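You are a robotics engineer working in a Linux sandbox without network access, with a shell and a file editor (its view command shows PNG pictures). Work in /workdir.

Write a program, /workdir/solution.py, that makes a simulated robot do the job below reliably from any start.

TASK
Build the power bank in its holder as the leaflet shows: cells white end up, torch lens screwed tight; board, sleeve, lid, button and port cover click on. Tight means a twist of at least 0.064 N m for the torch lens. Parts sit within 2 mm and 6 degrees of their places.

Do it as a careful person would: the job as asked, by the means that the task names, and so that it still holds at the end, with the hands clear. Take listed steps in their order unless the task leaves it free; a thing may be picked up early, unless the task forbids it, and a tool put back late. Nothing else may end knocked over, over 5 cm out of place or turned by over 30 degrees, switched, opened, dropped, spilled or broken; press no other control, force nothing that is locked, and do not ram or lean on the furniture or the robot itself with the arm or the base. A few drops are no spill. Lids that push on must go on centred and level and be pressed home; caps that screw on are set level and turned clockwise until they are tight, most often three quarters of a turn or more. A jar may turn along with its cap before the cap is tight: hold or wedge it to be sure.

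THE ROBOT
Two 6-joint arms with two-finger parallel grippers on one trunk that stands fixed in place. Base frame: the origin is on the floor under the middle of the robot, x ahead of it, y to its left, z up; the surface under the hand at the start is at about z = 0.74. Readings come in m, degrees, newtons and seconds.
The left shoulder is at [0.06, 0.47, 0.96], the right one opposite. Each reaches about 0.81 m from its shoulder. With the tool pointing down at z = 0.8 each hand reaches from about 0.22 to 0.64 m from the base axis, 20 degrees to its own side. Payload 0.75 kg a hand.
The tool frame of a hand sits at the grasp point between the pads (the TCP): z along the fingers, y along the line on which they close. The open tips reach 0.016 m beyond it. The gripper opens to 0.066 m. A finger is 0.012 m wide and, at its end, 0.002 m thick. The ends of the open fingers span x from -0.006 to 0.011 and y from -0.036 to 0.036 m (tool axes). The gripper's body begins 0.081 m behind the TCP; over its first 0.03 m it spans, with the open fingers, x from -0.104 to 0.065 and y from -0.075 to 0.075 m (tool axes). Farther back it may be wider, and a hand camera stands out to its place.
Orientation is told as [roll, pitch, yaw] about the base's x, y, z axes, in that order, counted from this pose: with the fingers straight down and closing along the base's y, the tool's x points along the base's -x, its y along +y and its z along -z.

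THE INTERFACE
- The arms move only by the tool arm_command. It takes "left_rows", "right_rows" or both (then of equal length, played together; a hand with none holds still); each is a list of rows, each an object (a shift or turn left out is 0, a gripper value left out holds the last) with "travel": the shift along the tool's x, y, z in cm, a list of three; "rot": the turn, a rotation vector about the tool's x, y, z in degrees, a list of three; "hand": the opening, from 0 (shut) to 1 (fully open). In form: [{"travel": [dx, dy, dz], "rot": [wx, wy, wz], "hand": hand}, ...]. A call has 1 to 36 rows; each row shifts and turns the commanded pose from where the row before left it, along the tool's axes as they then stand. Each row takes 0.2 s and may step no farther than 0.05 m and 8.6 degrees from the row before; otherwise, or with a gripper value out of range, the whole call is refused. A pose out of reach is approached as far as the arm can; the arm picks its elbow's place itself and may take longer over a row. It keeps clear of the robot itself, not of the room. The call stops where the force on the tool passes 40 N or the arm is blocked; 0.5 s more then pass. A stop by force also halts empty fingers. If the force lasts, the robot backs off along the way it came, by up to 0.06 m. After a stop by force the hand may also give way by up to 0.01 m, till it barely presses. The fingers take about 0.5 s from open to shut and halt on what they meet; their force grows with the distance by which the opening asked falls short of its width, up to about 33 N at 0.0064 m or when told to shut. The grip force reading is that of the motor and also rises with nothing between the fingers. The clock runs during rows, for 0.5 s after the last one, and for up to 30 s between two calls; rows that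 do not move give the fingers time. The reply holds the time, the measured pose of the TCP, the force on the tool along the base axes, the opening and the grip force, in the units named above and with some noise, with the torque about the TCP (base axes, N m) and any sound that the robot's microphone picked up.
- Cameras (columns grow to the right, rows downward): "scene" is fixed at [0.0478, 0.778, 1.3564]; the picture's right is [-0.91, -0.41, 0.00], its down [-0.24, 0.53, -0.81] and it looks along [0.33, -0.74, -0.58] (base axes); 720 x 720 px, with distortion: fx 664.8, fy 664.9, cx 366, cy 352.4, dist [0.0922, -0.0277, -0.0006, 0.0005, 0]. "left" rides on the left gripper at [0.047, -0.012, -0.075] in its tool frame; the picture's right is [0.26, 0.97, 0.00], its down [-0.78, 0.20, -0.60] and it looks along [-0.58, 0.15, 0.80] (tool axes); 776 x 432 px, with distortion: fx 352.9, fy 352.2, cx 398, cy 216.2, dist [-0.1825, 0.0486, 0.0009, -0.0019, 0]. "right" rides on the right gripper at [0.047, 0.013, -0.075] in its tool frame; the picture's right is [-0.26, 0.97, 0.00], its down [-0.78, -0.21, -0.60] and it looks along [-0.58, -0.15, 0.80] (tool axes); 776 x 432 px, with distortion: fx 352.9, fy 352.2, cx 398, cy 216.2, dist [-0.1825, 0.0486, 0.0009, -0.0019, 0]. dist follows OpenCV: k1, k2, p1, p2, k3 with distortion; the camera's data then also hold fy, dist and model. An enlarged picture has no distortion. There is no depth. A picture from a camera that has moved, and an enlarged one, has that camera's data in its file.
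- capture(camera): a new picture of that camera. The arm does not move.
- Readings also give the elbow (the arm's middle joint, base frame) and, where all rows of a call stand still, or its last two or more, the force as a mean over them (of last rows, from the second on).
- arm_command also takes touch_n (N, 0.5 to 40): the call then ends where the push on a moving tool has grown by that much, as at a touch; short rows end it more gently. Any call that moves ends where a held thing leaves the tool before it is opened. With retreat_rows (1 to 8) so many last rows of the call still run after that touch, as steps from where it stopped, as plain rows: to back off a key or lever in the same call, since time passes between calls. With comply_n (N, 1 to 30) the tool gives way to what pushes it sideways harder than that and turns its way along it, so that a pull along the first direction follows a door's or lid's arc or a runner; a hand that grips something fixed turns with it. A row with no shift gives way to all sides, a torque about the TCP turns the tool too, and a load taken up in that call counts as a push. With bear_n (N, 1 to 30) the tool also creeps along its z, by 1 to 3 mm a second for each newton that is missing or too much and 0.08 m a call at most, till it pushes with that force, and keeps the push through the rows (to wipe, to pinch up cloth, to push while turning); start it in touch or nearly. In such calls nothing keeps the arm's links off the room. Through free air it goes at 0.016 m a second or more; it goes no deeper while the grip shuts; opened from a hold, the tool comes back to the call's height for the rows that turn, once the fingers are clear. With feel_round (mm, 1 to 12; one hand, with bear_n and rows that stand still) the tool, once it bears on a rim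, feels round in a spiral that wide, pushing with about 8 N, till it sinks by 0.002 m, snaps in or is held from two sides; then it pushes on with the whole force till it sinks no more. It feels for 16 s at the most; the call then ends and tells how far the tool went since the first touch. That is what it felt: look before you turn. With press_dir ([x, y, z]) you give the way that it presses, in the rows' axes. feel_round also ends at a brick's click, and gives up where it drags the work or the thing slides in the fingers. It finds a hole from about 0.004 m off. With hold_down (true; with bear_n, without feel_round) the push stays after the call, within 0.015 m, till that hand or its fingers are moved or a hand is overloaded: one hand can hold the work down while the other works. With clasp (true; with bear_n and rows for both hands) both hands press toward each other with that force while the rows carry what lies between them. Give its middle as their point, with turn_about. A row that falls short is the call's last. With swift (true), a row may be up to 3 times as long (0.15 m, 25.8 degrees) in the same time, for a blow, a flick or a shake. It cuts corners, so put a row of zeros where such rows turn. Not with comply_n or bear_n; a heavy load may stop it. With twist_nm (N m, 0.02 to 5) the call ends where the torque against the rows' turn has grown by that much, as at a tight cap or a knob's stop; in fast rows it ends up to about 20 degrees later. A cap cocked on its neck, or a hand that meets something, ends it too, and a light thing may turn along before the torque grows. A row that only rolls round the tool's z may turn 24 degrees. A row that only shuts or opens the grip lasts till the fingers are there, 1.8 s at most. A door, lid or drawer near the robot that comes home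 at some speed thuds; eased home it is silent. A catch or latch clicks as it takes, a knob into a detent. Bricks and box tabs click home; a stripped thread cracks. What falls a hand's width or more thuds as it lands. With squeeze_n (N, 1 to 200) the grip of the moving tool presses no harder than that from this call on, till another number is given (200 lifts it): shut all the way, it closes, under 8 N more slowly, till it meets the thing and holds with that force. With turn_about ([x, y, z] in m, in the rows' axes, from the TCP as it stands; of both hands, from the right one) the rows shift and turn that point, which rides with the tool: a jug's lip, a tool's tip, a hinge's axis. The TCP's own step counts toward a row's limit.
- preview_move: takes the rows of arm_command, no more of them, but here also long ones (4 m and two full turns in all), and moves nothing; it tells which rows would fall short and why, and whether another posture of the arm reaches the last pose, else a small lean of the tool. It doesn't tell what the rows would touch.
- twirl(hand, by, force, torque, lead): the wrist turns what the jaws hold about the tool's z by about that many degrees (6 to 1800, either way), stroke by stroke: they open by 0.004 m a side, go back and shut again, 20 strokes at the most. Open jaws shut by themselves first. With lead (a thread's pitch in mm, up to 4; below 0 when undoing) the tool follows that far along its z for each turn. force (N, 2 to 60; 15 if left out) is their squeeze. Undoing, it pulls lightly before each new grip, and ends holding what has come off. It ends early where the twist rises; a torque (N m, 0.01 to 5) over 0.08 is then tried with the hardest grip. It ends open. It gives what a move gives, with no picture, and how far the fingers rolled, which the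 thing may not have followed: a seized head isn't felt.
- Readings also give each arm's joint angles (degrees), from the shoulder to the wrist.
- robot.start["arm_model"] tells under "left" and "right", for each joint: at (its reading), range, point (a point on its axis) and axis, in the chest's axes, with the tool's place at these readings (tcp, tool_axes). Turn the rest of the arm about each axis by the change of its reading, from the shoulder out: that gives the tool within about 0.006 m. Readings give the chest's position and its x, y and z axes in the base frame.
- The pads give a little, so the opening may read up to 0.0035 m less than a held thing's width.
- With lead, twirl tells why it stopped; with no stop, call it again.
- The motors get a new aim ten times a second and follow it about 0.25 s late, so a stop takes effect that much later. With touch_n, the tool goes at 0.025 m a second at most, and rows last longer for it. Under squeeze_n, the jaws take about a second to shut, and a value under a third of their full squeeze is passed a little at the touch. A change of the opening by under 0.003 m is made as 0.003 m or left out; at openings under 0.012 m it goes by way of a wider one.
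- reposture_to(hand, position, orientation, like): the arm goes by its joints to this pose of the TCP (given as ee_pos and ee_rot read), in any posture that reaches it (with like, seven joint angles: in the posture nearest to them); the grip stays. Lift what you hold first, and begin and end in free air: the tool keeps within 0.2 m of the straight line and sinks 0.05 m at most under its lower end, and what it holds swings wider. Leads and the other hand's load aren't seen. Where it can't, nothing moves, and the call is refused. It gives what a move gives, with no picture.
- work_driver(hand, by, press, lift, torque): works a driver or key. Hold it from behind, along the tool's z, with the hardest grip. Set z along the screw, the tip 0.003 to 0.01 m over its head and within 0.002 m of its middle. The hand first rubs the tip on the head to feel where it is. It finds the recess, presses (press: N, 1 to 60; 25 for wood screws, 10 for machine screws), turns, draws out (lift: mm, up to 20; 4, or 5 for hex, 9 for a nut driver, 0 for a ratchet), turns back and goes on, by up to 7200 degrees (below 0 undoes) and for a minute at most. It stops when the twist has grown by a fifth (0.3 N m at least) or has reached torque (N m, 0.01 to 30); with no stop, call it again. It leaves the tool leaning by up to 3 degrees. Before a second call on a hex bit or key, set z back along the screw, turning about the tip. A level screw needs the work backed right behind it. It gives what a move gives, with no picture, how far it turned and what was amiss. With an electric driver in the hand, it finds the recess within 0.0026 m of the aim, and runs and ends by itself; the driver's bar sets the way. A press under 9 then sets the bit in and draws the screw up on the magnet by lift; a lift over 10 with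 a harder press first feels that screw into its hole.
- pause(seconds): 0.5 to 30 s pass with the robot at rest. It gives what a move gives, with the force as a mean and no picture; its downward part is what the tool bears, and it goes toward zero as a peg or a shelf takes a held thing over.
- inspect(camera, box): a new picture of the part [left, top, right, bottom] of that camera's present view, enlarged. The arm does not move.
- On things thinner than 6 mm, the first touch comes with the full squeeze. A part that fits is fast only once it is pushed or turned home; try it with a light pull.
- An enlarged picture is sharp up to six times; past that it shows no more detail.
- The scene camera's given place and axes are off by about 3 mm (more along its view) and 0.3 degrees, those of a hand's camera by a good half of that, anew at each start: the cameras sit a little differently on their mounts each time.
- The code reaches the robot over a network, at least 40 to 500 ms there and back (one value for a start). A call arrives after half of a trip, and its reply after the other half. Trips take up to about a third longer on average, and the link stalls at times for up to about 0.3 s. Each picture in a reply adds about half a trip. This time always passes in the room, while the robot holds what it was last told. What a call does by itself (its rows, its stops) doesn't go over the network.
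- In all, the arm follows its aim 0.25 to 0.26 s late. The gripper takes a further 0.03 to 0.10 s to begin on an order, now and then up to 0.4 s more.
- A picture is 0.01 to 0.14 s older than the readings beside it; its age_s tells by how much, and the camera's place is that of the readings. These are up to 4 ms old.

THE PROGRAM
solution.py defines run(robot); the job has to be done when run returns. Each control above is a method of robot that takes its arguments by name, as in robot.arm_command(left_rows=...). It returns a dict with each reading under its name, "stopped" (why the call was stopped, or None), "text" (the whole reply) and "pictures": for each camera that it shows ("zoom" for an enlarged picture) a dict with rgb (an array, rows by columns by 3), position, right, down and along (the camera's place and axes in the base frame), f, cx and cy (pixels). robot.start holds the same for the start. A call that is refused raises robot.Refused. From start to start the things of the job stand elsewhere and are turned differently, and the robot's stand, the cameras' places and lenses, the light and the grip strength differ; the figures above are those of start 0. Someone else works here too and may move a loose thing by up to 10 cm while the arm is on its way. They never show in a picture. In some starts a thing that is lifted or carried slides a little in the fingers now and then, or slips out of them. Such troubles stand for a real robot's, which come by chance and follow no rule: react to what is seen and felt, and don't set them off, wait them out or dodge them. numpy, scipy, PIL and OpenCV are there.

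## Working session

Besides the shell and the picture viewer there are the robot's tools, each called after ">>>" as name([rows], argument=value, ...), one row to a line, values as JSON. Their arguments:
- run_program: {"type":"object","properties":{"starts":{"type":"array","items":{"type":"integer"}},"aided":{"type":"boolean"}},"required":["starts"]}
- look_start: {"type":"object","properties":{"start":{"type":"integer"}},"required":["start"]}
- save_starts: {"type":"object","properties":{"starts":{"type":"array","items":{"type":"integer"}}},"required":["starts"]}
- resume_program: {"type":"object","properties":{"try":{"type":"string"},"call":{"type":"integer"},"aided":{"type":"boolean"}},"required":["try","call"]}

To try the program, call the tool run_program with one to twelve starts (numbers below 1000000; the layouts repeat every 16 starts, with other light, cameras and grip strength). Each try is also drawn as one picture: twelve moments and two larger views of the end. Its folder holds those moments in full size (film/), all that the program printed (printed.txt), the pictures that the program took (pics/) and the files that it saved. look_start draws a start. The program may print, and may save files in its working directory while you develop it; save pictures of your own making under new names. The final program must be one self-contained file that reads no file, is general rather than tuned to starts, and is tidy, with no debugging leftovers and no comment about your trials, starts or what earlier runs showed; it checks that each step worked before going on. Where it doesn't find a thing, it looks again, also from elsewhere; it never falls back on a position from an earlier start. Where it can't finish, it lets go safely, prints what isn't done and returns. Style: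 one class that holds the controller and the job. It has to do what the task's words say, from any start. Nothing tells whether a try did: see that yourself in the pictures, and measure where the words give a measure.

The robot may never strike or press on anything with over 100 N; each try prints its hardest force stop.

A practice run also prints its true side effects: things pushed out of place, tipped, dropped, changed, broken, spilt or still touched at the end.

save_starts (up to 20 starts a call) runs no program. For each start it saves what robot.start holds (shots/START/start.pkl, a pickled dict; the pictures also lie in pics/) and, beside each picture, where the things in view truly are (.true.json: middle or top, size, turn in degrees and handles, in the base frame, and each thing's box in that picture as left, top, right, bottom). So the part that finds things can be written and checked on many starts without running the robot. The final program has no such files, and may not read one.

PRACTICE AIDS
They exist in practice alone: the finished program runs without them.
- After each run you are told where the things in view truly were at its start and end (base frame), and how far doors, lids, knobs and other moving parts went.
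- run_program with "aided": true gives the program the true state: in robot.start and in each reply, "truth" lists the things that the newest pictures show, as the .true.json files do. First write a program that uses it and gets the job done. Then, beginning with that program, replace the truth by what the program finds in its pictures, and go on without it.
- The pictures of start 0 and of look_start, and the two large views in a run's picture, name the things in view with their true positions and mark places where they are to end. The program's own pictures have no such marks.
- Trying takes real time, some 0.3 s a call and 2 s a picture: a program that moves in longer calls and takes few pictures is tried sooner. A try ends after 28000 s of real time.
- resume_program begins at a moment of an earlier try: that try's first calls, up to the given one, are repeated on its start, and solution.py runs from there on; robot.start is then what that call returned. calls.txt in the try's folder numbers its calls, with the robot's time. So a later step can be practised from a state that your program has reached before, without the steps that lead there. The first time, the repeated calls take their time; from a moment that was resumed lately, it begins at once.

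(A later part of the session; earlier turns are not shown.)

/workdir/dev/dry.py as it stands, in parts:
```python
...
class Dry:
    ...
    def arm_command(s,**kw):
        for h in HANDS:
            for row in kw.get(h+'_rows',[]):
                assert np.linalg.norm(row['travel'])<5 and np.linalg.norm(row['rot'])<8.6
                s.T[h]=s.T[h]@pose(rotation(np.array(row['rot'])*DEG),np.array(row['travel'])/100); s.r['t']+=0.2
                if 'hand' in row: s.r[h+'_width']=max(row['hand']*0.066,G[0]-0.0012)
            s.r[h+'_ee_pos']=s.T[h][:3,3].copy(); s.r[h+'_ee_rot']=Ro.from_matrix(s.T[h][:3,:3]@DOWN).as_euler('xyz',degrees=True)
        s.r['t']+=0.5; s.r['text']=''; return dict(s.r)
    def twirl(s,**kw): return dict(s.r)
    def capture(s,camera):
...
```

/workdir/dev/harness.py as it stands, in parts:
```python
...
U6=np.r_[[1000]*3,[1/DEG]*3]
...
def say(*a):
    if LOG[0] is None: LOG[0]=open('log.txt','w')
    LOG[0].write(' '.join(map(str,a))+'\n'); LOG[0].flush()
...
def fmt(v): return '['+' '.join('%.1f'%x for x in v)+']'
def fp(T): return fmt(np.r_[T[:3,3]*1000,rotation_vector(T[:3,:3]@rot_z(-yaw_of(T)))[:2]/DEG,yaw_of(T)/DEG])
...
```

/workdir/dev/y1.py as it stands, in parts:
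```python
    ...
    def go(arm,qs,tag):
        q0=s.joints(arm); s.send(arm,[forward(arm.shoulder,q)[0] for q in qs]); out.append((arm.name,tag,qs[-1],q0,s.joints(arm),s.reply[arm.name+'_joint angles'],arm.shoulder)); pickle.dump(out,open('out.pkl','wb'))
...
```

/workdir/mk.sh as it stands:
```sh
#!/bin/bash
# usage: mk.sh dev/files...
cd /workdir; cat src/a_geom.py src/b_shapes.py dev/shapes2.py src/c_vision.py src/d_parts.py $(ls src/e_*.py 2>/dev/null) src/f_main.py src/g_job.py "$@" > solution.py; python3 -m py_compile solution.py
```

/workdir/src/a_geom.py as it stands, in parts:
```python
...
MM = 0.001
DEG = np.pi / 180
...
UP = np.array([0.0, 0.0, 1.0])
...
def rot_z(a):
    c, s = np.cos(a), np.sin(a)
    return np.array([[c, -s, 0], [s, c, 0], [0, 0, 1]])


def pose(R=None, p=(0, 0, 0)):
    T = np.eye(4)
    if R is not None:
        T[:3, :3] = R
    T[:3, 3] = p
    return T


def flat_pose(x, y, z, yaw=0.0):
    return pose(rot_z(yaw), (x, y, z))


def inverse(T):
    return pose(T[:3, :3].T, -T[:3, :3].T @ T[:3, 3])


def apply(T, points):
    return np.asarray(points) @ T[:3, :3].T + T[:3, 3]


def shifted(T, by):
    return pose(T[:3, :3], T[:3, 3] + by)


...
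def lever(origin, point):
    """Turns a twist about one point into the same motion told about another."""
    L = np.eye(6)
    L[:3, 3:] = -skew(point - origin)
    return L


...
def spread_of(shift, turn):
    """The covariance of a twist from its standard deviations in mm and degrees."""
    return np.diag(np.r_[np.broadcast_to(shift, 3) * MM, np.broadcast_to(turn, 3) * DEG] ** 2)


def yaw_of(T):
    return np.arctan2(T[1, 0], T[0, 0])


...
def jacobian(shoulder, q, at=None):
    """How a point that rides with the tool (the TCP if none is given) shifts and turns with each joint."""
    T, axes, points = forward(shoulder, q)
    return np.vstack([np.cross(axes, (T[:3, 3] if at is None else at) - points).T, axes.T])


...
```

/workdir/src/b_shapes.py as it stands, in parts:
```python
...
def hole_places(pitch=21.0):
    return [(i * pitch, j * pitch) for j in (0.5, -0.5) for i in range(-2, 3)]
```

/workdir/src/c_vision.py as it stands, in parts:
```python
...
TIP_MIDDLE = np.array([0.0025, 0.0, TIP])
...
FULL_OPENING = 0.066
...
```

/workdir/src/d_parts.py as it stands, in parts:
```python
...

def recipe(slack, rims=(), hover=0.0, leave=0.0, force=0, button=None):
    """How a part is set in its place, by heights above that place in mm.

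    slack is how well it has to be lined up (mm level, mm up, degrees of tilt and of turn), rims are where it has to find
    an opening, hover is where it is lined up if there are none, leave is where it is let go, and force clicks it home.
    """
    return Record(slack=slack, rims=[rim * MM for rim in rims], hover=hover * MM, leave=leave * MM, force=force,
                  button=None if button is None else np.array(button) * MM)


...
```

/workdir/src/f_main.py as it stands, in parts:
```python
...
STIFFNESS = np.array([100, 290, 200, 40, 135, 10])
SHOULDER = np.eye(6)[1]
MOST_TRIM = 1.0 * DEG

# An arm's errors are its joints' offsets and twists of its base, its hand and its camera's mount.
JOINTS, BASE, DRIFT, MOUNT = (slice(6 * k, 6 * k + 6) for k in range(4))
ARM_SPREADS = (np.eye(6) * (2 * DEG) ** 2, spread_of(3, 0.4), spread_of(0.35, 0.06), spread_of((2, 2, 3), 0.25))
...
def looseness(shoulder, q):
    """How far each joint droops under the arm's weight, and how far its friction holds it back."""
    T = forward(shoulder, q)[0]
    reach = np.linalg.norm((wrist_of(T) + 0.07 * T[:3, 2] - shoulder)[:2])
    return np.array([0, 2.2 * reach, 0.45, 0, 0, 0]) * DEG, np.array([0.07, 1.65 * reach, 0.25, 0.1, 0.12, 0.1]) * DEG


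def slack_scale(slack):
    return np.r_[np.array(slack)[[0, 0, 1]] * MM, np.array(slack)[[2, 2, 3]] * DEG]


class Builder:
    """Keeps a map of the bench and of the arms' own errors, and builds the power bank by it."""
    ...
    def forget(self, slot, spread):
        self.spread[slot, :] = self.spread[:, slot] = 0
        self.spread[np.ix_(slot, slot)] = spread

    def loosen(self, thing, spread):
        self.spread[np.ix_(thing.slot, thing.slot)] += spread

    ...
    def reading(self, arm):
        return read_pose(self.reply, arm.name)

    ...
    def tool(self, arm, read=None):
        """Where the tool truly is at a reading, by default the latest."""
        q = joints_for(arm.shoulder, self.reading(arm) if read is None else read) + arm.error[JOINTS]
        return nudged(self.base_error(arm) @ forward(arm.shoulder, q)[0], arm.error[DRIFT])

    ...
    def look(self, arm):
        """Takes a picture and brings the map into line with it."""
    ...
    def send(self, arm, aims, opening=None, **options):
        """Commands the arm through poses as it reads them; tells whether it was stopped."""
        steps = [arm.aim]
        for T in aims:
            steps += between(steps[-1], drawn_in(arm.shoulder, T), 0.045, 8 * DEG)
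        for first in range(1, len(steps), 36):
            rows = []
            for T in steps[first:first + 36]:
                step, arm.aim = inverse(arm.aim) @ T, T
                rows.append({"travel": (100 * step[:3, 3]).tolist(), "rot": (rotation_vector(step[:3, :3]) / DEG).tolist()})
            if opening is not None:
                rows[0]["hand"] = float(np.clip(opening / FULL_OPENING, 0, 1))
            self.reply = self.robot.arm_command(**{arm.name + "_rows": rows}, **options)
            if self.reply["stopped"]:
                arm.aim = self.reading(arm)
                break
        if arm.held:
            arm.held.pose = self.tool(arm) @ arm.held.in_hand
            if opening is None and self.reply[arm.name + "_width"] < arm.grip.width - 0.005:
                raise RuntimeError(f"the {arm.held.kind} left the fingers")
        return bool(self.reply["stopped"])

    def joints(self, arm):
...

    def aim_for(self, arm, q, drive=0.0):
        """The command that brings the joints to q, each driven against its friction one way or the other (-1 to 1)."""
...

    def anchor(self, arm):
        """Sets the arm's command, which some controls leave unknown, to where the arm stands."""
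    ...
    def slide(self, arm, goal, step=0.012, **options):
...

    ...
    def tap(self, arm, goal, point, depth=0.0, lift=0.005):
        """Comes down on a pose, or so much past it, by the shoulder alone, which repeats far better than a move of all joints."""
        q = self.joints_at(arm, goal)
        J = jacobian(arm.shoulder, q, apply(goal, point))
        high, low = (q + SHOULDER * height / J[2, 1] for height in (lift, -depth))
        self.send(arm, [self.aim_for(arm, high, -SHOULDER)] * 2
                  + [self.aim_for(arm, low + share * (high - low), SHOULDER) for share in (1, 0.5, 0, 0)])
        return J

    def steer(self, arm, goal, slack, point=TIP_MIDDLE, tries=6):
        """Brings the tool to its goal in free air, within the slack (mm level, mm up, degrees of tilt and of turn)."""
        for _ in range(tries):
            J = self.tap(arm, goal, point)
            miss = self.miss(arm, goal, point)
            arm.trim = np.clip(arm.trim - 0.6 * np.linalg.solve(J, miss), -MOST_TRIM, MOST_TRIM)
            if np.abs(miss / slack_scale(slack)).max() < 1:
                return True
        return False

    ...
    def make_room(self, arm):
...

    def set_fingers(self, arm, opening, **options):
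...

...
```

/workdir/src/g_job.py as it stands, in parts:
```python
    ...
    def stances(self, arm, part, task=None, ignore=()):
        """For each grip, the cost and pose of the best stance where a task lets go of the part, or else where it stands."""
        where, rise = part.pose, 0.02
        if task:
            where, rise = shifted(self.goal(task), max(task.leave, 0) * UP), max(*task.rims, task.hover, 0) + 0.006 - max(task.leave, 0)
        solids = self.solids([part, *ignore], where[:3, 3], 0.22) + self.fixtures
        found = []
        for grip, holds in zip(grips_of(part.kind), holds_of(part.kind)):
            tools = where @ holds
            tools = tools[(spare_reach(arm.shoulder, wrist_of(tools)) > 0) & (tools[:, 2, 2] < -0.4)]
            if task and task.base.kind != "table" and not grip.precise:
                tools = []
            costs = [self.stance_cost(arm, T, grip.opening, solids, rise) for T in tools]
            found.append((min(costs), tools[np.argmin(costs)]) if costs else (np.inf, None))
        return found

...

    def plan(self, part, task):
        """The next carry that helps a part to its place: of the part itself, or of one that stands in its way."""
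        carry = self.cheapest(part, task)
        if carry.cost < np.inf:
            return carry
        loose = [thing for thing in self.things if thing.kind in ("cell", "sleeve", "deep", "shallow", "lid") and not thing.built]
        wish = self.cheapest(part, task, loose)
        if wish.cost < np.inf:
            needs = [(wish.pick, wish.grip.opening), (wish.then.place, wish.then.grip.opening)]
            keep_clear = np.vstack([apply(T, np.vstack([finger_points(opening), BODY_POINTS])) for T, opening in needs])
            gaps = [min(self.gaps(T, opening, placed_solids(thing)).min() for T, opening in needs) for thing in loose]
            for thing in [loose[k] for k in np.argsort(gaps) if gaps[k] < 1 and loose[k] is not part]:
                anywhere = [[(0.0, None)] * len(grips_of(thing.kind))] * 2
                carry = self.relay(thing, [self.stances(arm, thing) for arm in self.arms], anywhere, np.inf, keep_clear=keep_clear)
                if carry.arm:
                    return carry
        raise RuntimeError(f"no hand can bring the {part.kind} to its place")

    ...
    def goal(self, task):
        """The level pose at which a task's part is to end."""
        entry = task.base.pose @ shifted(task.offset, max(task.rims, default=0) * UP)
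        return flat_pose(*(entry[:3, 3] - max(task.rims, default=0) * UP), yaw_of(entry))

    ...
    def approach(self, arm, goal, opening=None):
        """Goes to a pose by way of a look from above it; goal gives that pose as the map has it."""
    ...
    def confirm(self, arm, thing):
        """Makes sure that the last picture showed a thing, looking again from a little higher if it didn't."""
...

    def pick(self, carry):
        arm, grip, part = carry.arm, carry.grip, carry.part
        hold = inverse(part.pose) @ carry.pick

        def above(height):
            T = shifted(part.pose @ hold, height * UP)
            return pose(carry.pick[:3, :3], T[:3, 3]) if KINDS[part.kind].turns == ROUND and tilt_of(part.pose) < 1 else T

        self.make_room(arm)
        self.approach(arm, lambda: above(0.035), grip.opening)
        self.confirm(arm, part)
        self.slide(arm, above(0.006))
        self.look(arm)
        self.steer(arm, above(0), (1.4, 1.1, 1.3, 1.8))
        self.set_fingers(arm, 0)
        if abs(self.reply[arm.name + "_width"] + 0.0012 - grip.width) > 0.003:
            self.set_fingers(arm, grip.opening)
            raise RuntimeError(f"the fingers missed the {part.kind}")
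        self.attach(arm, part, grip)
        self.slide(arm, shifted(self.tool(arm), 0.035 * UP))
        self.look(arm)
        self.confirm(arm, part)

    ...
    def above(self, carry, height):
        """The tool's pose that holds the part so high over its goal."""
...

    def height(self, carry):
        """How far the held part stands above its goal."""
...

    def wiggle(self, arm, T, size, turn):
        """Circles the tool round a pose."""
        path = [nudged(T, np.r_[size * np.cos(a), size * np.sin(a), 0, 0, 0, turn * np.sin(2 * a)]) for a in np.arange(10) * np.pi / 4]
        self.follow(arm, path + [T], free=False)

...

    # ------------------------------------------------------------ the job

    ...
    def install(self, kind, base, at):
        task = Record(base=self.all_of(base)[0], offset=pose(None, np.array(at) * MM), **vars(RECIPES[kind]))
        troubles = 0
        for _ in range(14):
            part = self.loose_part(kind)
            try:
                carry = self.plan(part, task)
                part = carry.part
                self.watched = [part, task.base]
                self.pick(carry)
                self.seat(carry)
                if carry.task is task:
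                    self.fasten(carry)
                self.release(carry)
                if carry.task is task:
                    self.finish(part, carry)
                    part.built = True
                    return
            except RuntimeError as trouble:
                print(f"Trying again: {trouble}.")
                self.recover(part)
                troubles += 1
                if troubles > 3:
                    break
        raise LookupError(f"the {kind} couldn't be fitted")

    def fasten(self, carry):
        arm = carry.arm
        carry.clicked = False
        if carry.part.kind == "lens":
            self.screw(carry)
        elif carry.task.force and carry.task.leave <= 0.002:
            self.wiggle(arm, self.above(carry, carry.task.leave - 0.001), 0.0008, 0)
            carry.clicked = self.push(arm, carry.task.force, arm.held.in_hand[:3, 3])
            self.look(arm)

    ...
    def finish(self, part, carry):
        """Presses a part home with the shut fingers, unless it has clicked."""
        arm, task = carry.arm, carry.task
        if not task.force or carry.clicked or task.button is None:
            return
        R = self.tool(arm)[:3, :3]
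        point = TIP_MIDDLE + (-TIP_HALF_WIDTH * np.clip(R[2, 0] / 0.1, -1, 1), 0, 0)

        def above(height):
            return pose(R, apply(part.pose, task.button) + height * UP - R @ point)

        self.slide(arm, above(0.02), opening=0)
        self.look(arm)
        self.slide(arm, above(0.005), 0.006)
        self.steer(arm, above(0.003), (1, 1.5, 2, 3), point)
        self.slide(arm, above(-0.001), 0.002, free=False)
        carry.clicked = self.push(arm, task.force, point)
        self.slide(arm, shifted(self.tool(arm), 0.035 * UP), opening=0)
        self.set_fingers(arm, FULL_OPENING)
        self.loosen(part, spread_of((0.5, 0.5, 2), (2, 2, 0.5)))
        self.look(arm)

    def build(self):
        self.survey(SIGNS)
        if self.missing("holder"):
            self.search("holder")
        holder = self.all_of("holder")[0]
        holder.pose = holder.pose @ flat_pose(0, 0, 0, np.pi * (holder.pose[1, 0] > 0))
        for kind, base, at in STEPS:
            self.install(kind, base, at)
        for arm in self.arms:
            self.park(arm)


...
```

```bash
cd /workdir; python3 - <<'E'
p='src/g_job.py'; s=open(p).read()
a=s.index('    def wiggle(self'); b=s.index('    # ------------------------------------------------------------ the job')
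s=s[:a]+'''    def line_up(self, carry, height, slack, tries):
        """Takes a look from just above a height over the goal, and steers the held part to that height."""
        arm = carry.arm
        self.slide(arm, self.above(carry, height + 0.004), 0.006)
        self.look(arm)
        return self.steer(arm, self.above(carry, height), slack, arm.held.in_hand[:3, 3], tries)

    def land(self, carry, height, offset=0.0):
        """Sets the held part down on what it meets at a height above its goal; gives how far off it stands."""
        arm, point = carry.arm, carry.arm.held.in_hand[:3, 3]
        goal = shifted(self.above(carry, height), offset)
        J = self.tap(arm, goal, point, depth=0.0035)
        miss = self.miss(arm, goal, point) * LEVEL
        if self.height(carry) > height - SUNK:
            self.correct(arm, J, miss)
        return miss

    def enter(self, carry, rim):
        """Works the held part past a rim that it meets at a height above its goal, trying ever farther round."""
        for attempt in range(20):
            if attempt % 5 == 0:
                self.line_up(carry, rim + 0.003, (1, 2, 1, 1), 3)
            self.land(carry, rim, rot_z(2.4 * attempt)[:, 0] * 0.4 * MM * np.sqrt(max(attempt - 1, 0)))
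            if self.height(carry) < rim - SUNK:
                return
        raise RuntimeError(f"the {carry.part.kind} doesn't go in")

    def centre(self, carry, height):
        """Sets the held part down again and again till it stands right over its goal."""
        for attempt in range(16):
            if attempt % 4 == 0:
                self.line_up(carry, height + 0.003, (1, 2, 1, 1), 3)
            if np.abs(self.land(carry, height) / slack_scale(carry.task.slack)).max() < 1 + attempt / 16:
                return
        raise RuntimeError(f"the {carry.part.kind} can't be centred")

    def push(self, arm, force, point):
        """Presses straight down on a point, harder step by step; tells whether something snapped in."""
        snapped = False
        for level in np.arange(force % 7 + 7, force + 1, 7):
            q = self.joints(arm)
            strain = jacobian(arm.shoulder, q, apply(self.reading(arm), point))[:3].T @ (-level * UP) / STIFFNESS
            self.send(arm, [self.aim_for(arm, q + strain, np.clip(2 * strain / looseness(arm.shoulder, q)[1], -1, 1))] * 3)
            snapped = "snap" in self.reply["text"]
            if snapped or self.reply["stopped"]:
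                break
        self.send(arm, [self.aim_for(arm, self.joints(arm))] * 2)
        for thing in self.things:
            if thing.built:
                self.loosen(thing, spread_of(0.3, 0.3))
        return snapped

    def seat(self, carry):
        """Brings the held part to where it is let go."""
        arm, task = carry.arm, carry.task
        self.approach(arm, lambda: self.above(carry, task.top + 0.015))
        self.confirm(arm, arm.held)
        for rim in task.rims:
            self.enter(carry, rim)
        if task.touch is not None:
            self.centre(carry, task.touch)
        elif not task.rims:
            self.line_up(carry, task.leave, task.slack, 14)
        elif self.height(carry) > task.leave + 0.002:
            self.slide(arm, self.above(carry, task.leave), 0.003)

    def release(self, carry):
        arm, part = carry.arm, carry.arm.held
        self.set_fingers(arm, arm.grip.opening - 0.002)
        arm.held = part.in_hand = None
        self.rest_on(part, carry.task)
        self.slide(arm, shifted(self.tool(arm), 0.03 * UP))
        self.look(arm)
        self.confirm(arm, part)

    def rest_on(self, part, task):
        """Enters a part in the map as standing in its place, about as surely as what it stands on."""
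        part.pose = self.goal(task)
        self.forget(part.slot, 0)
        if task.base.kind != "table":
            L = lever(task.base.pose[:3, 3], part.pose[:3, 3])
            self.spread[part.slot, :] = L @ self.spread[task.base.slot, :]
            self.spread[:, part.slot] = self.spread[:, task.base.slot] @ L.T
        self.loosen(part, spread_of((1.5, 1.5, 2), (1.5, 1.5, 1.5)))

'''+s[b:]
s=s.replace('''            where, rise = shifted(self.goal(task), max(task.leave, 0) * UP), max(*task.rims, task.hover, 0) + 0.006 - max(task.leave, 0)''',
'''            where, rise = shifted(self.goal(task), max(task.leave, 0) * UP), task.top + 0.008 - max(task.leave, 0)''')
s=s.replace('''        entry = task.base.pose @ shifted(task.offset, max(task.rims, default=0) * UP)
        return flat_pose(*(entry[:3, 3] - max(task.rims, default=0) * UP), yaw_of(entry))''','''        entry = task.base.pose @ shifted(task.offset, task.top * UP)
        return flat_pose(*(entry[:3, 3] - task.top * UP), yaw_of(entry))''')
s=s.replace('''                self.pick(carry)
''','''                if carry.task is task and kind != "cell":
                    self.rehearse(carry)
                self.pick(carry)
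''')
s=s.replace('''    def pick(self, carry):''','''    def rehearse(self, carry):
        """Looks at a part's place with the empty hand, as the part will hide it."""
        hold = inverse(self.goal(carry.task)) @ carry.place
        self.make_room(carry.arm)
        self.approach(carry.arm, lambda: shifted(self.goal(carry.task) @ hold, (carry.task.top + 0.015) * UP), FULL_OPENING)

    def pick(self, carry):''')
s=s.replace('''            self.wiggle(arm, self.above(carry, carry.task.leave - 0.001), 0.0008, 0)
''','')
s=s.replace('''        arm.aim = self.reading(arm)

    def finish''','''        self.anchor(arm)

    def finish''')
s=s.replace('''        self.slide(arm, above(0.005), 0.006)
        self.steer(arm, above(0.003), (1, 1.5, 2, 3), point)
        self.slide(arm, above(-0.001), 0.002, free=False)
''','''        self.slide(arm, above(0.008), 0.006)
        self.steer(arm, above(0.004), (1, 1.5, 2, 3), point)
        self.tap(arm, above(0), point, depth=0.003)
''')
s=s.replace('''    def build(self):
''','''    def build(self):
        for arm in self.arms:
            self.anchor(arm)
''')
open(p,'w').write(s)
p='src/f_main.py'; s=open(p).read()
s=s.replace('''            arm.trim = np.clip(arm.trim - 0.6 * np.linalg.solve(J, miss), -MOST_TRIM, MOST_TRIM)
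''','''            self.correct(arm, J, miss)
''')
s=s.replace('''    def steer(self, arm, goal''','''    def correct(self, arm, J, miss):
        """Makes later commands allow for a part of a miss; the rest is chance."""
        arm.trim = np.clip(arm.trim - 0.6 * np.linalg.solve(J, miss), -MOST_TRIM, MOST_TRIM)

    def steer(self, arm, goal''')
s=s.replace('MOST_TRIM = 1.0 * DEG\n','MOST_TRIM = 1.0 * DEG\nLEVEL = np.array([1, 1, 0, 0, 0, 1])\nSUNK = 0.0017\n')
open(p,'w').write(s)
p='src/d_parts.py'; s=open(p).read()
a=s.index('def recipe(')
s=s[:a]+'''def recipe(slack, rims=(), touch=None, leave=0.0, force=0, button=None):
    """How a part is set in its place, by heights above that place in mm.

    slack is how well it has to be lined up (mm level, mm up, degrees of tilt and of turn), rims are where it has to find
    an opening, touch is where it is set down and centred, leave is where it is let go, and force snaps it home.
    """
    return Record(slack=slack, rims=[rim * MM for rim in rims], touch=None if touch is None else touch * MM, leave=leave * MM,
                  top=max(*rims, touch or 0, leave) * MM, force=force, button=None if button is None else np.array(button) * MM)


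RECIPES = {
    "table": recipe((3, 2, 1.5, 4), touch=0),
    "blue": recipe((0.4, 1.5, 0.8, 0.3), leave=13),
    "deep": recipe((0.35, 1, 0.6, 0.25), rims=[7]),
    "cell": recipe((0.5, 1.2, 1, 10), rims=[23.5], leave=12),
    "shallow": recipe((0.45, 1, 0.6, 0.3), rims=[7.5], leave=-2),
    "red": recipe((0.5, 1, 0.8, 0.5), touch=1),
    "board": recipe((0.4, 1, 0.8, 0.5), touch=3, force=28, button=(4, 0, 10)),
    "sleeve": recipe((0.4, 1.2, 0.6, 0.4), rims=[67, 22], touch=5, force=28),
    "lid": recipe((0.4, 1, 0.6, 0.3), touch=4, force=28, button=(5, 0, 16)),
    "lens": recipe((0.4, 1, 1, 10), touch=5),
    "cover": recipe((0.35, 1, 1, 1), touch=5, leave=3, force=28, button=(0, 0, 8.3)),
    "button": recipe((0.35, 1, 1, 10), touch=4, leave=2.5, force=28, button=(0, 0, 9)),
}

# The leaflet's steps: each part, what it is set on, and where on that (mm).
STEPS = ([("blue", "holder", (0, 0, 9)), ("deep", "holder", (0, 0, 10.2))]
         + [("cell", "deep", (x, y, 0.5)) for x, y in sorted(hole_places(), key=lambda p: (-p[1], -p[0]))]
         + [("shallow", "deep", (0, 0, 57.2)), ("red", "shallow", (0, 0, 9)), ("board", "red", (0, 0, 5.7)),
            ("sleeve", "holder", (0, 0, 12)), ("lid", "sleeve", (0, 0, 76)),
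            ("lens", "lid", (-38, 0, 16)), ("cover", "lid", (35, 0, 10.8)), ("button", "lid", (-12, 0, 12))])
'''
open(p,'w').write(s)
p='dev/harness.py'; s=open(p).read()
a=s.index('    def steer('); b=s.index('    def plan(')
s=s[:a]+'''    def steer(s,arm,goal,slack,point=TIP_MIDDLE,*a,**k):
        s.watch=(goal,point); s.misses=[]; n=s.robot.n; r=super().steer(arm,goal,slack,point,*a,**k); s.watch=None; say(s.t(),'steer',' '.join(s.misses)); return r
    def correct(s,arm,J,miss):
        if s.watch: s.misses.append(fmt(miss*U6))
        super().correct(arm,J,miss)
    watch=None; carry=None
    def send(s,arm,*a,**k):
        r=super().send(arm,*a,**k); s.trace(arm); return r
    def trace(s,arm):
        if s.watch is None and s.carry is not None and arm is s.carry.arm:
            if arm.held:
                D=inverse(s.goal(s.carry.task))@arm.held.pose
                if D[2,3]<s.carry.task.top+0.002 and np.hypot(*D[:2,3])<0.01: say('    f',s.robot.n,fp(D),'F',fmt(s.reply[arm.name+'_ft_force']))
'''+s[b:]
open(p,'w').write(s)
E
cat > dev/z1.py <<'E'

_enter=Builder.enter
def enter(s,carry,rim):
    arm=carry.arm; s.turn=getattr(s,'turn',0)+1
    if carry.part.kind!='cell' or s.turn%2: return _enter(s,carry,rim)
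    s.line_up(carry,rim+0.003,(1,2,1,1),3)
    s.land(carry,rim,rot_z(2.4*s.turn)[:,0]*0.002)
    if s.height(carry)<rim-SUNK: return
    t=s.reply['t']; s.reply=s.robot.arm_command(**{arm.name+'_rows':[{}]*3},bear_n=6,feel_round=4,press_dir=(s.reading(arm)[:3,:3].T@-UP).tolist())
    arm.held.pose=s.tool(arm)@arm.held.in_hand; say('FEEL %.1f s'%(s.reply['t']-t)); s.trace(arm); s.anchor(arm); arm.held.pose=s.tool(arm)@arm.held.in_hand; s.trace(arm)
    if s.height(carry)>rim-SUNK: _enter(s,carry,rim)
Builder.enter=enter
E
sed -i 's/^FRICTION_LAG=.*/looseness=lambda s,q:(np.zeros(6),np.full(6,1e-6))/; s/    def twirl(s,\*\*kw): return dict(s.r)/    def twirl(s,**kw): return dict(s.r)\n    reposture_to=twirl/' dev/dry.py; ./mk.sh dev/harness.py && python3 dev/dry.py 0 | tail -30
```

```text
Trying again: the sleeve can't be centred.
FAILED at 448 628s
ine 1168, in search
    self.discover(views[-1:], kind)
    ~~~~~~~~~~~~~^^^^^^^^^^^^^^^^^^
  File "/workdir/solution.py", line 1091, in discover
    sightings = [sighting for view in views for sighting in self.sightings(view, kind)]
                                                            ~~~~~~~~~~~~~~^^^^^^^^^^^^
  File "/workdir/solution.py", line 1070, in sightings
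    for patch in patches(view, sign, {"cell": 12, "rack": 8}.get(kind, 3)):
                 ~~~~~~~^^^^^^^^^^^^^^^^^^^^^^^^^^^^^^^^^^^^^^^^^^^^^^^^^^
  File "/workdir/solution.py", line 812, in patches
    layers = [from_above(view, colour, height * MM) for colour, height, _, _ in sign.patches]
              ~~~~~~~~~~^^^^^^^^^^^^^^^^^^^^^^^^^^^
  File "/workdir/solution.py", line 789, in from_above
    return cv2.remap(colour_match(view, colour), pixels, None, cv2.INTER_LINEAR, borderMode=cv2.BORDER_CONSTANT, borderValue=0)
                     ~~~~~~~~~~~~^^^^^^^^^^^^^^
  File "/workdir/solution.py", line 774, in colour_match
    level = np.log(cv2.GaussianBlur(view.rgb.astype(np.float32), (0, 0), 0.7) + 8) - view.wood
            ~~~~~~~~~~~~~~~~~~~~~~~~~~~~~~~~~~~~~~~~~~~~~~~~~~~~~~~~~~~~~~~~~~~~~~~^~~~~~~~~~~
TypeError: unsupported operand type(s) for -: 'float' and 'NoneType'

left err [0.0 0.0 0.0 0.0 0.0 0.0] [0.0 0.0 0.0 0.0 0.0 0.0] [0.0 0.0 0.0 0.0 0.0 0.0] [0.0 0.0 0.0 0.0 0.0 0.0]
right err [0.0 0.0 0.0 0.0 0.0 0.0] [0.0 0.0 0.0 0.0 0.0 0.0] [0.0 0.0 0.0 0.0 0.0 0.0] [0.0 0.0 0.0 0.0 0.0 0.0]
```

```bash
cd /workdir; python3 - <<'E'
p='src/g_job.py'; s=open(p).read()
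s=s.replace('''        J = self.tap(arm, goal, point, depth=0.0035)
        miss = self.miss(arm, goal, point) * LEVEL
        if self.height(carry) > height - SUNK:
            self.correct(arm, J, miss)
        return miss
''','''        self.tap(arm, goal, point, depth=0.0035)
        return self.miss(arm, goal, point) * LEVEL
''')
s=s.replace('''            self.land(carry, rim, rot_z(2.4 * attempt)[:, 0] * 0.4 * MM * np.sqrt(max(attempt - 1, 0)))
            if self.height(carry) < rim - SUNK:
                return
''','''            miss = self.land(carry, rim, rot_z(2.4 * attempt)[:, 0] * 0.4 * MM * np.sqrt(max(attempt - 1, 0)))
            if self.height(carry) < rim - SUNK:
                return
            self.correct(carry.arm, miss, carry.part.in_hand[:3, 3])
''')
s=s.replace('''            if np.abs(self.land(carry, height) / slack_scale(carry.task.slack)).max() < 1 + attempt / 16:
                return
''','''            miss = self.land(carry, height)
            if np.abs(miss / slack_scale(carry.task.slack)).max() < 1 + attempt / 16:
                return
            self.correct(carry.arm, miss, carry.part.in_hand[:3, 3])
''')
open(p,'w').write(s)
p='src/f_main.py'; s=open(p).read()
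s=s.replace('''        J = jacobian(arm.shoulder, q, apply(goal, point))
        high, low = (q + SHOULDER * height / J[2, 1] for height in (lift, -depth))''','''        rate = jacobian(arm.shoulder, q, apply(goal, point))[2, 1]
        high, low = (q + SHOULDER * height / rate for height in (lift, -depth))''')
s=s.replace('''for share in (1, 0.5, 0, 0)])
        return J
''','''for share in (1, 0.5, 0, 0)])
''')
s=s.replace('''    def correct(self, arm, J, miss):
        """Makes later commands allow for a part of a miss; the rest is chance."""
''','''    def correct(self, arm, miss, point):
        """Makes later commands allow for a part of a miss; the rest is chance."""
        J = jacobian(arm.shoulder, self.joints(arm), apply(self.reading(arm), point))
''')
s=s.replace('''            J = self.tap(arm, goal, point)
            miss = self.miss(arm, goal, point)
            self.correct(arm, J, miss)''','''            self.tap(arm, goal, point)
            miss = self.miss(arm, goal, point)
            self.correct(arm, miss, point)''')
open(p,'w').write(s)
p='dev/harness.py'; s=open(p).read()
s=s.replace('def correct(s,arm,J,miss):','def correct(s,arm,miss,point):').replace('super().correct(arm,J,miss)','super().correct(arm,miss,point)')
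open(p,'w').write(s)
E
./mk.sh dev/harness.py && python3 dev/dry.py 0 | tail -12; ./mk.sh dev/harness.py dev/z1.py
```

```text
    f 544 [-0.4 -0.7 0.5 -0.3 0.2 60.0] F [-0.4 0.1 -0.2]
    f 545 [-0.2 -0.3 0.5 -0.3 0.2 60.0] F [-0.4 0.1 -0.2]
    f 546 [-0.2 -0.3 0.5 -0.3 0.2 60.0] F [-0.4 0.1 -0.2]
548 789s look l button:50/1.00/0 
548 789s REL button [0.0 0.0 0.0 0.0 0.0 0.0] sd [0.1 0.1 0.1 0.0 0.0 0.0]
550 790s look l button:50/1.00/0 
552 793s steer [-0.3 0.3 -0.0 -0.0 0.0 -0.0]
562 805s look l button:50/1.00/0 
562 805s FIN button False [0.0 0.0 0.0 0.0 0.0 0.0]
left err [0.0 0.0 0.0 0.0 0.0 0.0] [0.0 0.0 0.0 0.0 0.0 0.0] [0.0 0.0 0.0 0.0 0.0 0.0] [0.0 0.0 0.0 0.0 0.0 0.0]
right err [0.0 0.0 0.0 0.0 0.0 0.0] [0.0 0.0 0.0 0.0 0.0 0.0] [0.0 0.0 0.0 0.0 0.0 0.0] [0.0 0.0 0.0 0.0 0.0 0.0]
```

>>> run_program(starts=[16,18,29,30])

```text
start 16: the program ran to its end; ended at 1243 s after 660 calls; force stops 0; side effects: none; picture: runs/026_start16/film.png
truly, at the start (base frame, m): blue contact plate middle [0.34, -0.058, 0.752], turned -89.0 degrees; deep cell frame middle [0.35, 0.19, 0.752], turned -177.0 degrees; round cell middle [0.535, 0.416, 0.776], turned -88.0 degrees; round cell middle [0.536, 0.38, 0.776], turned -88.0 degrees; round cell middle [0.537, 0.344, 0.776], turned -88.0 degrees; round cell middle [0.538, 0.308, 0.776], turned -88.0 degrees; round cell middle [0.55, 0.151, 0.772], turned 78.0 degrees; round cell middle [0.347, 0.423, 0.772], turned -90.0 degrees; round cell middle [0.356, 0.298, 0.772], turned 173.0 degrees; round cell middle [0.499, 0.343, 0.776], turned -88.0 degrees; round cell middle [0.5, 0.307, 0.776], turned -88.0 degrees; round cell middle [0.378, 0.129, 0.772], turned 15.0 degrees; shallow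 cell frame middle [0.323, -0.335, 0.746], turned -71.0 degrees; red contact plate middle [0.428, -0.056, 0.756], turned -89.0 degrees; charger board middle [0.516, -0.054, 0.754], turned -89.0 degrees; power bank sleeve middle [0.536, -0.285, 0.781], turned 13.0 degrees
truly, at the end (base frame, m): blue contact plate middle [0.477, 0.1, 0.75], turned -90.0 degrees; deep cell frame middle [0.473, 0.1, 0.774], turned 91.0 degrees; round cell middle [0.424, 0.12, 0.762], turned -122.0 degrees; round cell middle [0.425, 0.098, 0.763], turned -93.0 degrees; round cell middle [0.418, 0.078, 0.755], turned -92.0 degrees; round cell middle [0.489, 0.12, 0.765], turned -98.0 degrees; round cell middle [0.487, 0.058, 0.765], turned 88.0 degrees; round cell middle [0.437, 0.141, 0.774], turned -114.0 degrees; round cell middle [0.491, 0.141, 0.765], turned 94.0 degrees; round cell middle [0.443, 0.057, 0.777], turned -87.0 degrees; round cell middle [0.489, 0.101, 0.765], turned -102.0 degrees; round cell middle [0.487, 0.079, 0.765], turned -52.0 degrees; shallow cell frame middle [0.549, 0.099, 0.746], turned -92.0 degrees; charger board middle [0.586, 0.105, 0.762], turned -90.0 degrees; power bank sleeve middle [0.524, 0.08, 0.804], turned 124.0 degrees; power bank lid middle [0.422, -0.218, 0.751], turned 78.0 degrees
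Trying again: the sleeve doesn't go in.
FAILED at 660 1242s

start 18: the program ran to its end; ended at 315 s after 233 calls; force stops 0; side effects: none; picture: runs/026_start18/film.png
truly, at the start (base frame, m): blue contact plate middle [0.3, -0.075, 0.752], turned -90.0 degrees; deep cell frame middle [0.345, 0.075, 0.752], turned -75.0 degrees; round cell middle [0.441, 0.39, 0.776], turned -87.0 degrees; round cell middle [0.443, 0.354, 0.776], turned -87.0 degrees; round cell middle [0.445, 0.318, 0.776], turned -87.0 degrees; round cell middle [0.447, 0.282, 0.776], turned -87.0 degrees; round cell middle [0.499, 0.211, 0.772], turned 57.0 degrees; round cell middle [0.278, 0.304, 0.772], turned 49.0 degrees; round cell middle [0.405, 0.352, 0.776], turned -87.0 degrees; round cell middle [0.407, 0.316, 0.776], turned -87.0 degrees; round cell middle [0.409, 0.28, 0.776], turned -87.0 degrees; round cell middle [0.359, 0.185, 0.772], turned -136.0 degrees; shallow cell frame middle [0.337, -0.236, 0.746], turned 96.0 degrees; red contact plate middle [0.388, -0.075, 0.756], turned -90.0 degrees; charger board middle [0.486, -0.133, 0.752], turned -62.0 degrees; power bank sleeve middle [0.552, -0.269, 0.781], turned -87.0 degrees
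truly, at the end (base frame, m): blue contact plate middle [0.428, 0.099, 0.75], turned -89.0 degrees; deep cell frame middle [0.429, 0.099, 0.763], turned -90.0 degrees; round cell middle [0.441, 0.39, 0.776], turned -87.0 degrees; round cell middle [0.443, 0.354, 0.776], turned -87.0 degrees; round cell middle [0.445, 0.318, 0.776], turned -87.0 degrees; round cell middle [0.447, 0.282, 0.776], turned -87.0 degrees; round cell middle [0.456, 0.205, 0.749], turned 113.0 degrees; round cell middle [0.278, 0.304, 0.772], turned 49.0 degrees; round cell middle [0.405, 0.352, 0.776], turned -87.0 degrees; round cell middle [0.407, 0.316, 0.776], turned -87.0 degrees; round cell middle [0.409, 0.28, 0.776], turned -87.0 degrees; round cell middle [0.439, 0.057, 0.783], turned -135.0 degrees; shallow cell frame middle [0.337, -0.236, 0.746], turned 96.0 degrees; red contact plate middle [0.388, -0.075, 0.756], turned -90.0 degrees; charger board middle [0.486, -0.133, 0.752], turned -62.0 degrees; power bank sleeve middle [0.552, -0.269, 0.781], turned -87.0 degrees
Trying again: the cell left the fingers.
FAILED at 233 315s

start 29: the program ran to its end; ended at 278 s after 171 calls; force stops 0; side effects: none; picture: runs/026_start29/film.png
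truly, at the start (base frame, m): blue contact plate middle [0.278, -0.002, 0.752], turned -92.0 degrees; deep cell frame middle [0.297, 0.143, 0.752], turned 23.0 degrees; round cell middle [0.48, 0.477, 0.772], turned 162.0 degrees; round cell middle [0.457, 0.391, 0.776], turned -90.0 degrees; round cell middle [0.457, 0.355, 0.776], turned -90.0 degrees; round cell middle [0.457, 0.319, 0.776], turned -90.0 degrees; round cell middle [0.345, 0.284, 0.772], turned 148.0 degrees; round cell middle [0.263, 0.381, 0.772], turned 139.0 degrees; round cell middle [0.271, 0.321, 0.772], turned -167.0 degrees; round cell middle [0.296, 0.257, 0.772], turned 140.0 degrees; round cell middle [0.419, 0.319, 0.776], turned -90.0 degrees; round cell middle [0.419, 0.283, 0.776], turned -90.0 degrees; shallow cell frame middle [0.31, -0.151, 0.746], turned 158.0 degrees; red contact plate middle [0.366, -0.005, 0.756], turned -92.0 degrees; charger board middle [0.431, 0.007, 0.752], turned -98.0 degrees; power bank sleeve middle [0.478, -0.246, 0.781], turned -138.0 degrees
truly, at the end (base frame, m): blue contact plate middle [0.428, 0.15, 0.75], turned -90.0 degrees; deep cell frame middle [0.297, 0.143, 0.752], turned 23.0 degrees; round cell middle [0.48, 0.477, 0.772], turned 162.0 degrees; round cell middle [0.457, 0.391, 0.776], turned -90.0 degrees; round cell middle [0.457, 0.355, 0.776], turned -90.0 degrees; round cell middle [0.457, 0.319, 0.776], turned -90.0 degrees; round cell middle [0.345, 0.284, 0.772], turned 148.0 degrees; round cell middle [0.263, 0.381, 0.772], turned 139.0 degrees; round cell middle [0.271, 0.321, 0.772], turned -167.0 degrees; round cell middle [0.296, 0.257, 0.772], turned 140.0 degrees; round cell middle [0.419, 0.319, 0.776],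 turned -90.0 degrees; round cell middle [0.419, 0.283, 0.776], turned -90.0 degrees; shallow cell frame middle [0.31, -0.151, 0.746], turned 158.0 degrees; red contact plate middle [0.366, -0.005, 0.756], turned -92.0 degrees; charger board middle [0.431, 0.007, 0.752], turned -98.0 degrees; power bank sleeve middle [0.478, -0.246, 0.781], turned -138.0 degrees
Trying again: the blue left the fingers.
FAILED at 171 277s

start 30: the program ran to its end; ended at 828 s after 460 calls; force stops 0; side effects: none; picture: runs/026_start30/film.png
truly, at the start (base frame, m): blue contact plate middle [0.28, -0.102, 0.752], turned -91.0 degrees; deep cell frame middle [0.285, 0.243, 0.752], turned -163.0 degrees; round cell middle [0.457, 0.327, 0.776], turned -90.0 degrees; round cell middle [0.457, 0.291, 0.776], turned -90.0 degrees; round cell middle [0.457, 0.255, 0.776], turned -90.0 degrees; round cell middle [0.512, 0.205, 0.772], turned 58.0 degrees; round cell middle [0.498, 0.003, 0.772], turned -147.0 degrees; round cell middle [0.328, 0.357, 0.772], turned 7.0 degrees; round cell middle [0.373, 0.242, 0.772], turned -110.0 degrees; round cell middle [0.419, 0.255, 0.776], turned -90.0 degrees; round cell middle [0.419, 0.219, 0.776], turned -90.0 degrees; round cell middle [0.291, 0.104, 0.772], turned 172.0 degrees; shallow cell frame middle [0.301, -0.257, 0.746], turned 158.0 degrees; red contact plate middle [0.368, -0.104, 0.756], turned -91.0 degrees; charger board middle [0.456, -0.106, 0.754], turned -91.0 degrees; power bank sleeve middle [0.571, -0.291, 0.781], turned -78.0 degrees
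truly, at the end (base frame, m): blue contact plate middle [0.429, 0.051, 0.75], turned -91.0 degrees; deep cell frame middle [0.428, 0.051, 0.762], turned 90.0 degrees; round cell middle [0.415, 0.069, 0.805], turned -161.0 degrees; round cell middle [0.418, 0.05, 0.783], turned -28.0 degrees; round cell middle [0.355, 0.025, 0.752], turned -100.0 degrees; round cell middle [0.439, 0.071, 0.783], turned 11.0 degrees; round cell middle [0.439, 0.008, 0.783], turned -147.0 degrees; round cell middle [0.328, 0.357, 0.772], turned 7.0 degrees; round cell middle [0.439, 0.092, 0.783], turned -177.0 degrees; round cell middle [0.418, 0.008, 0.783], turned -113.0 degrees; round cell middle [0.439, 0.05, 0.783], turned -122.0 degrees; round cell middle [0.439, 0.029, 0.783], turned 146.0 degrees; shallow cell frame middle [0.301, -0.257, 0.746], turned 158.0 degrees; red contact plate middle [0.368, -0.104, 0.756], turned -91.0 degrees; charger board middle [0.456, -0.106, 0.754], turned -91.0 degrees; power bank sleeve middle [0.571, -0.291, 0.781], turned -78.0 degrees
Trying again: the cell doesn't go in.
FAILED at 460 828s
```

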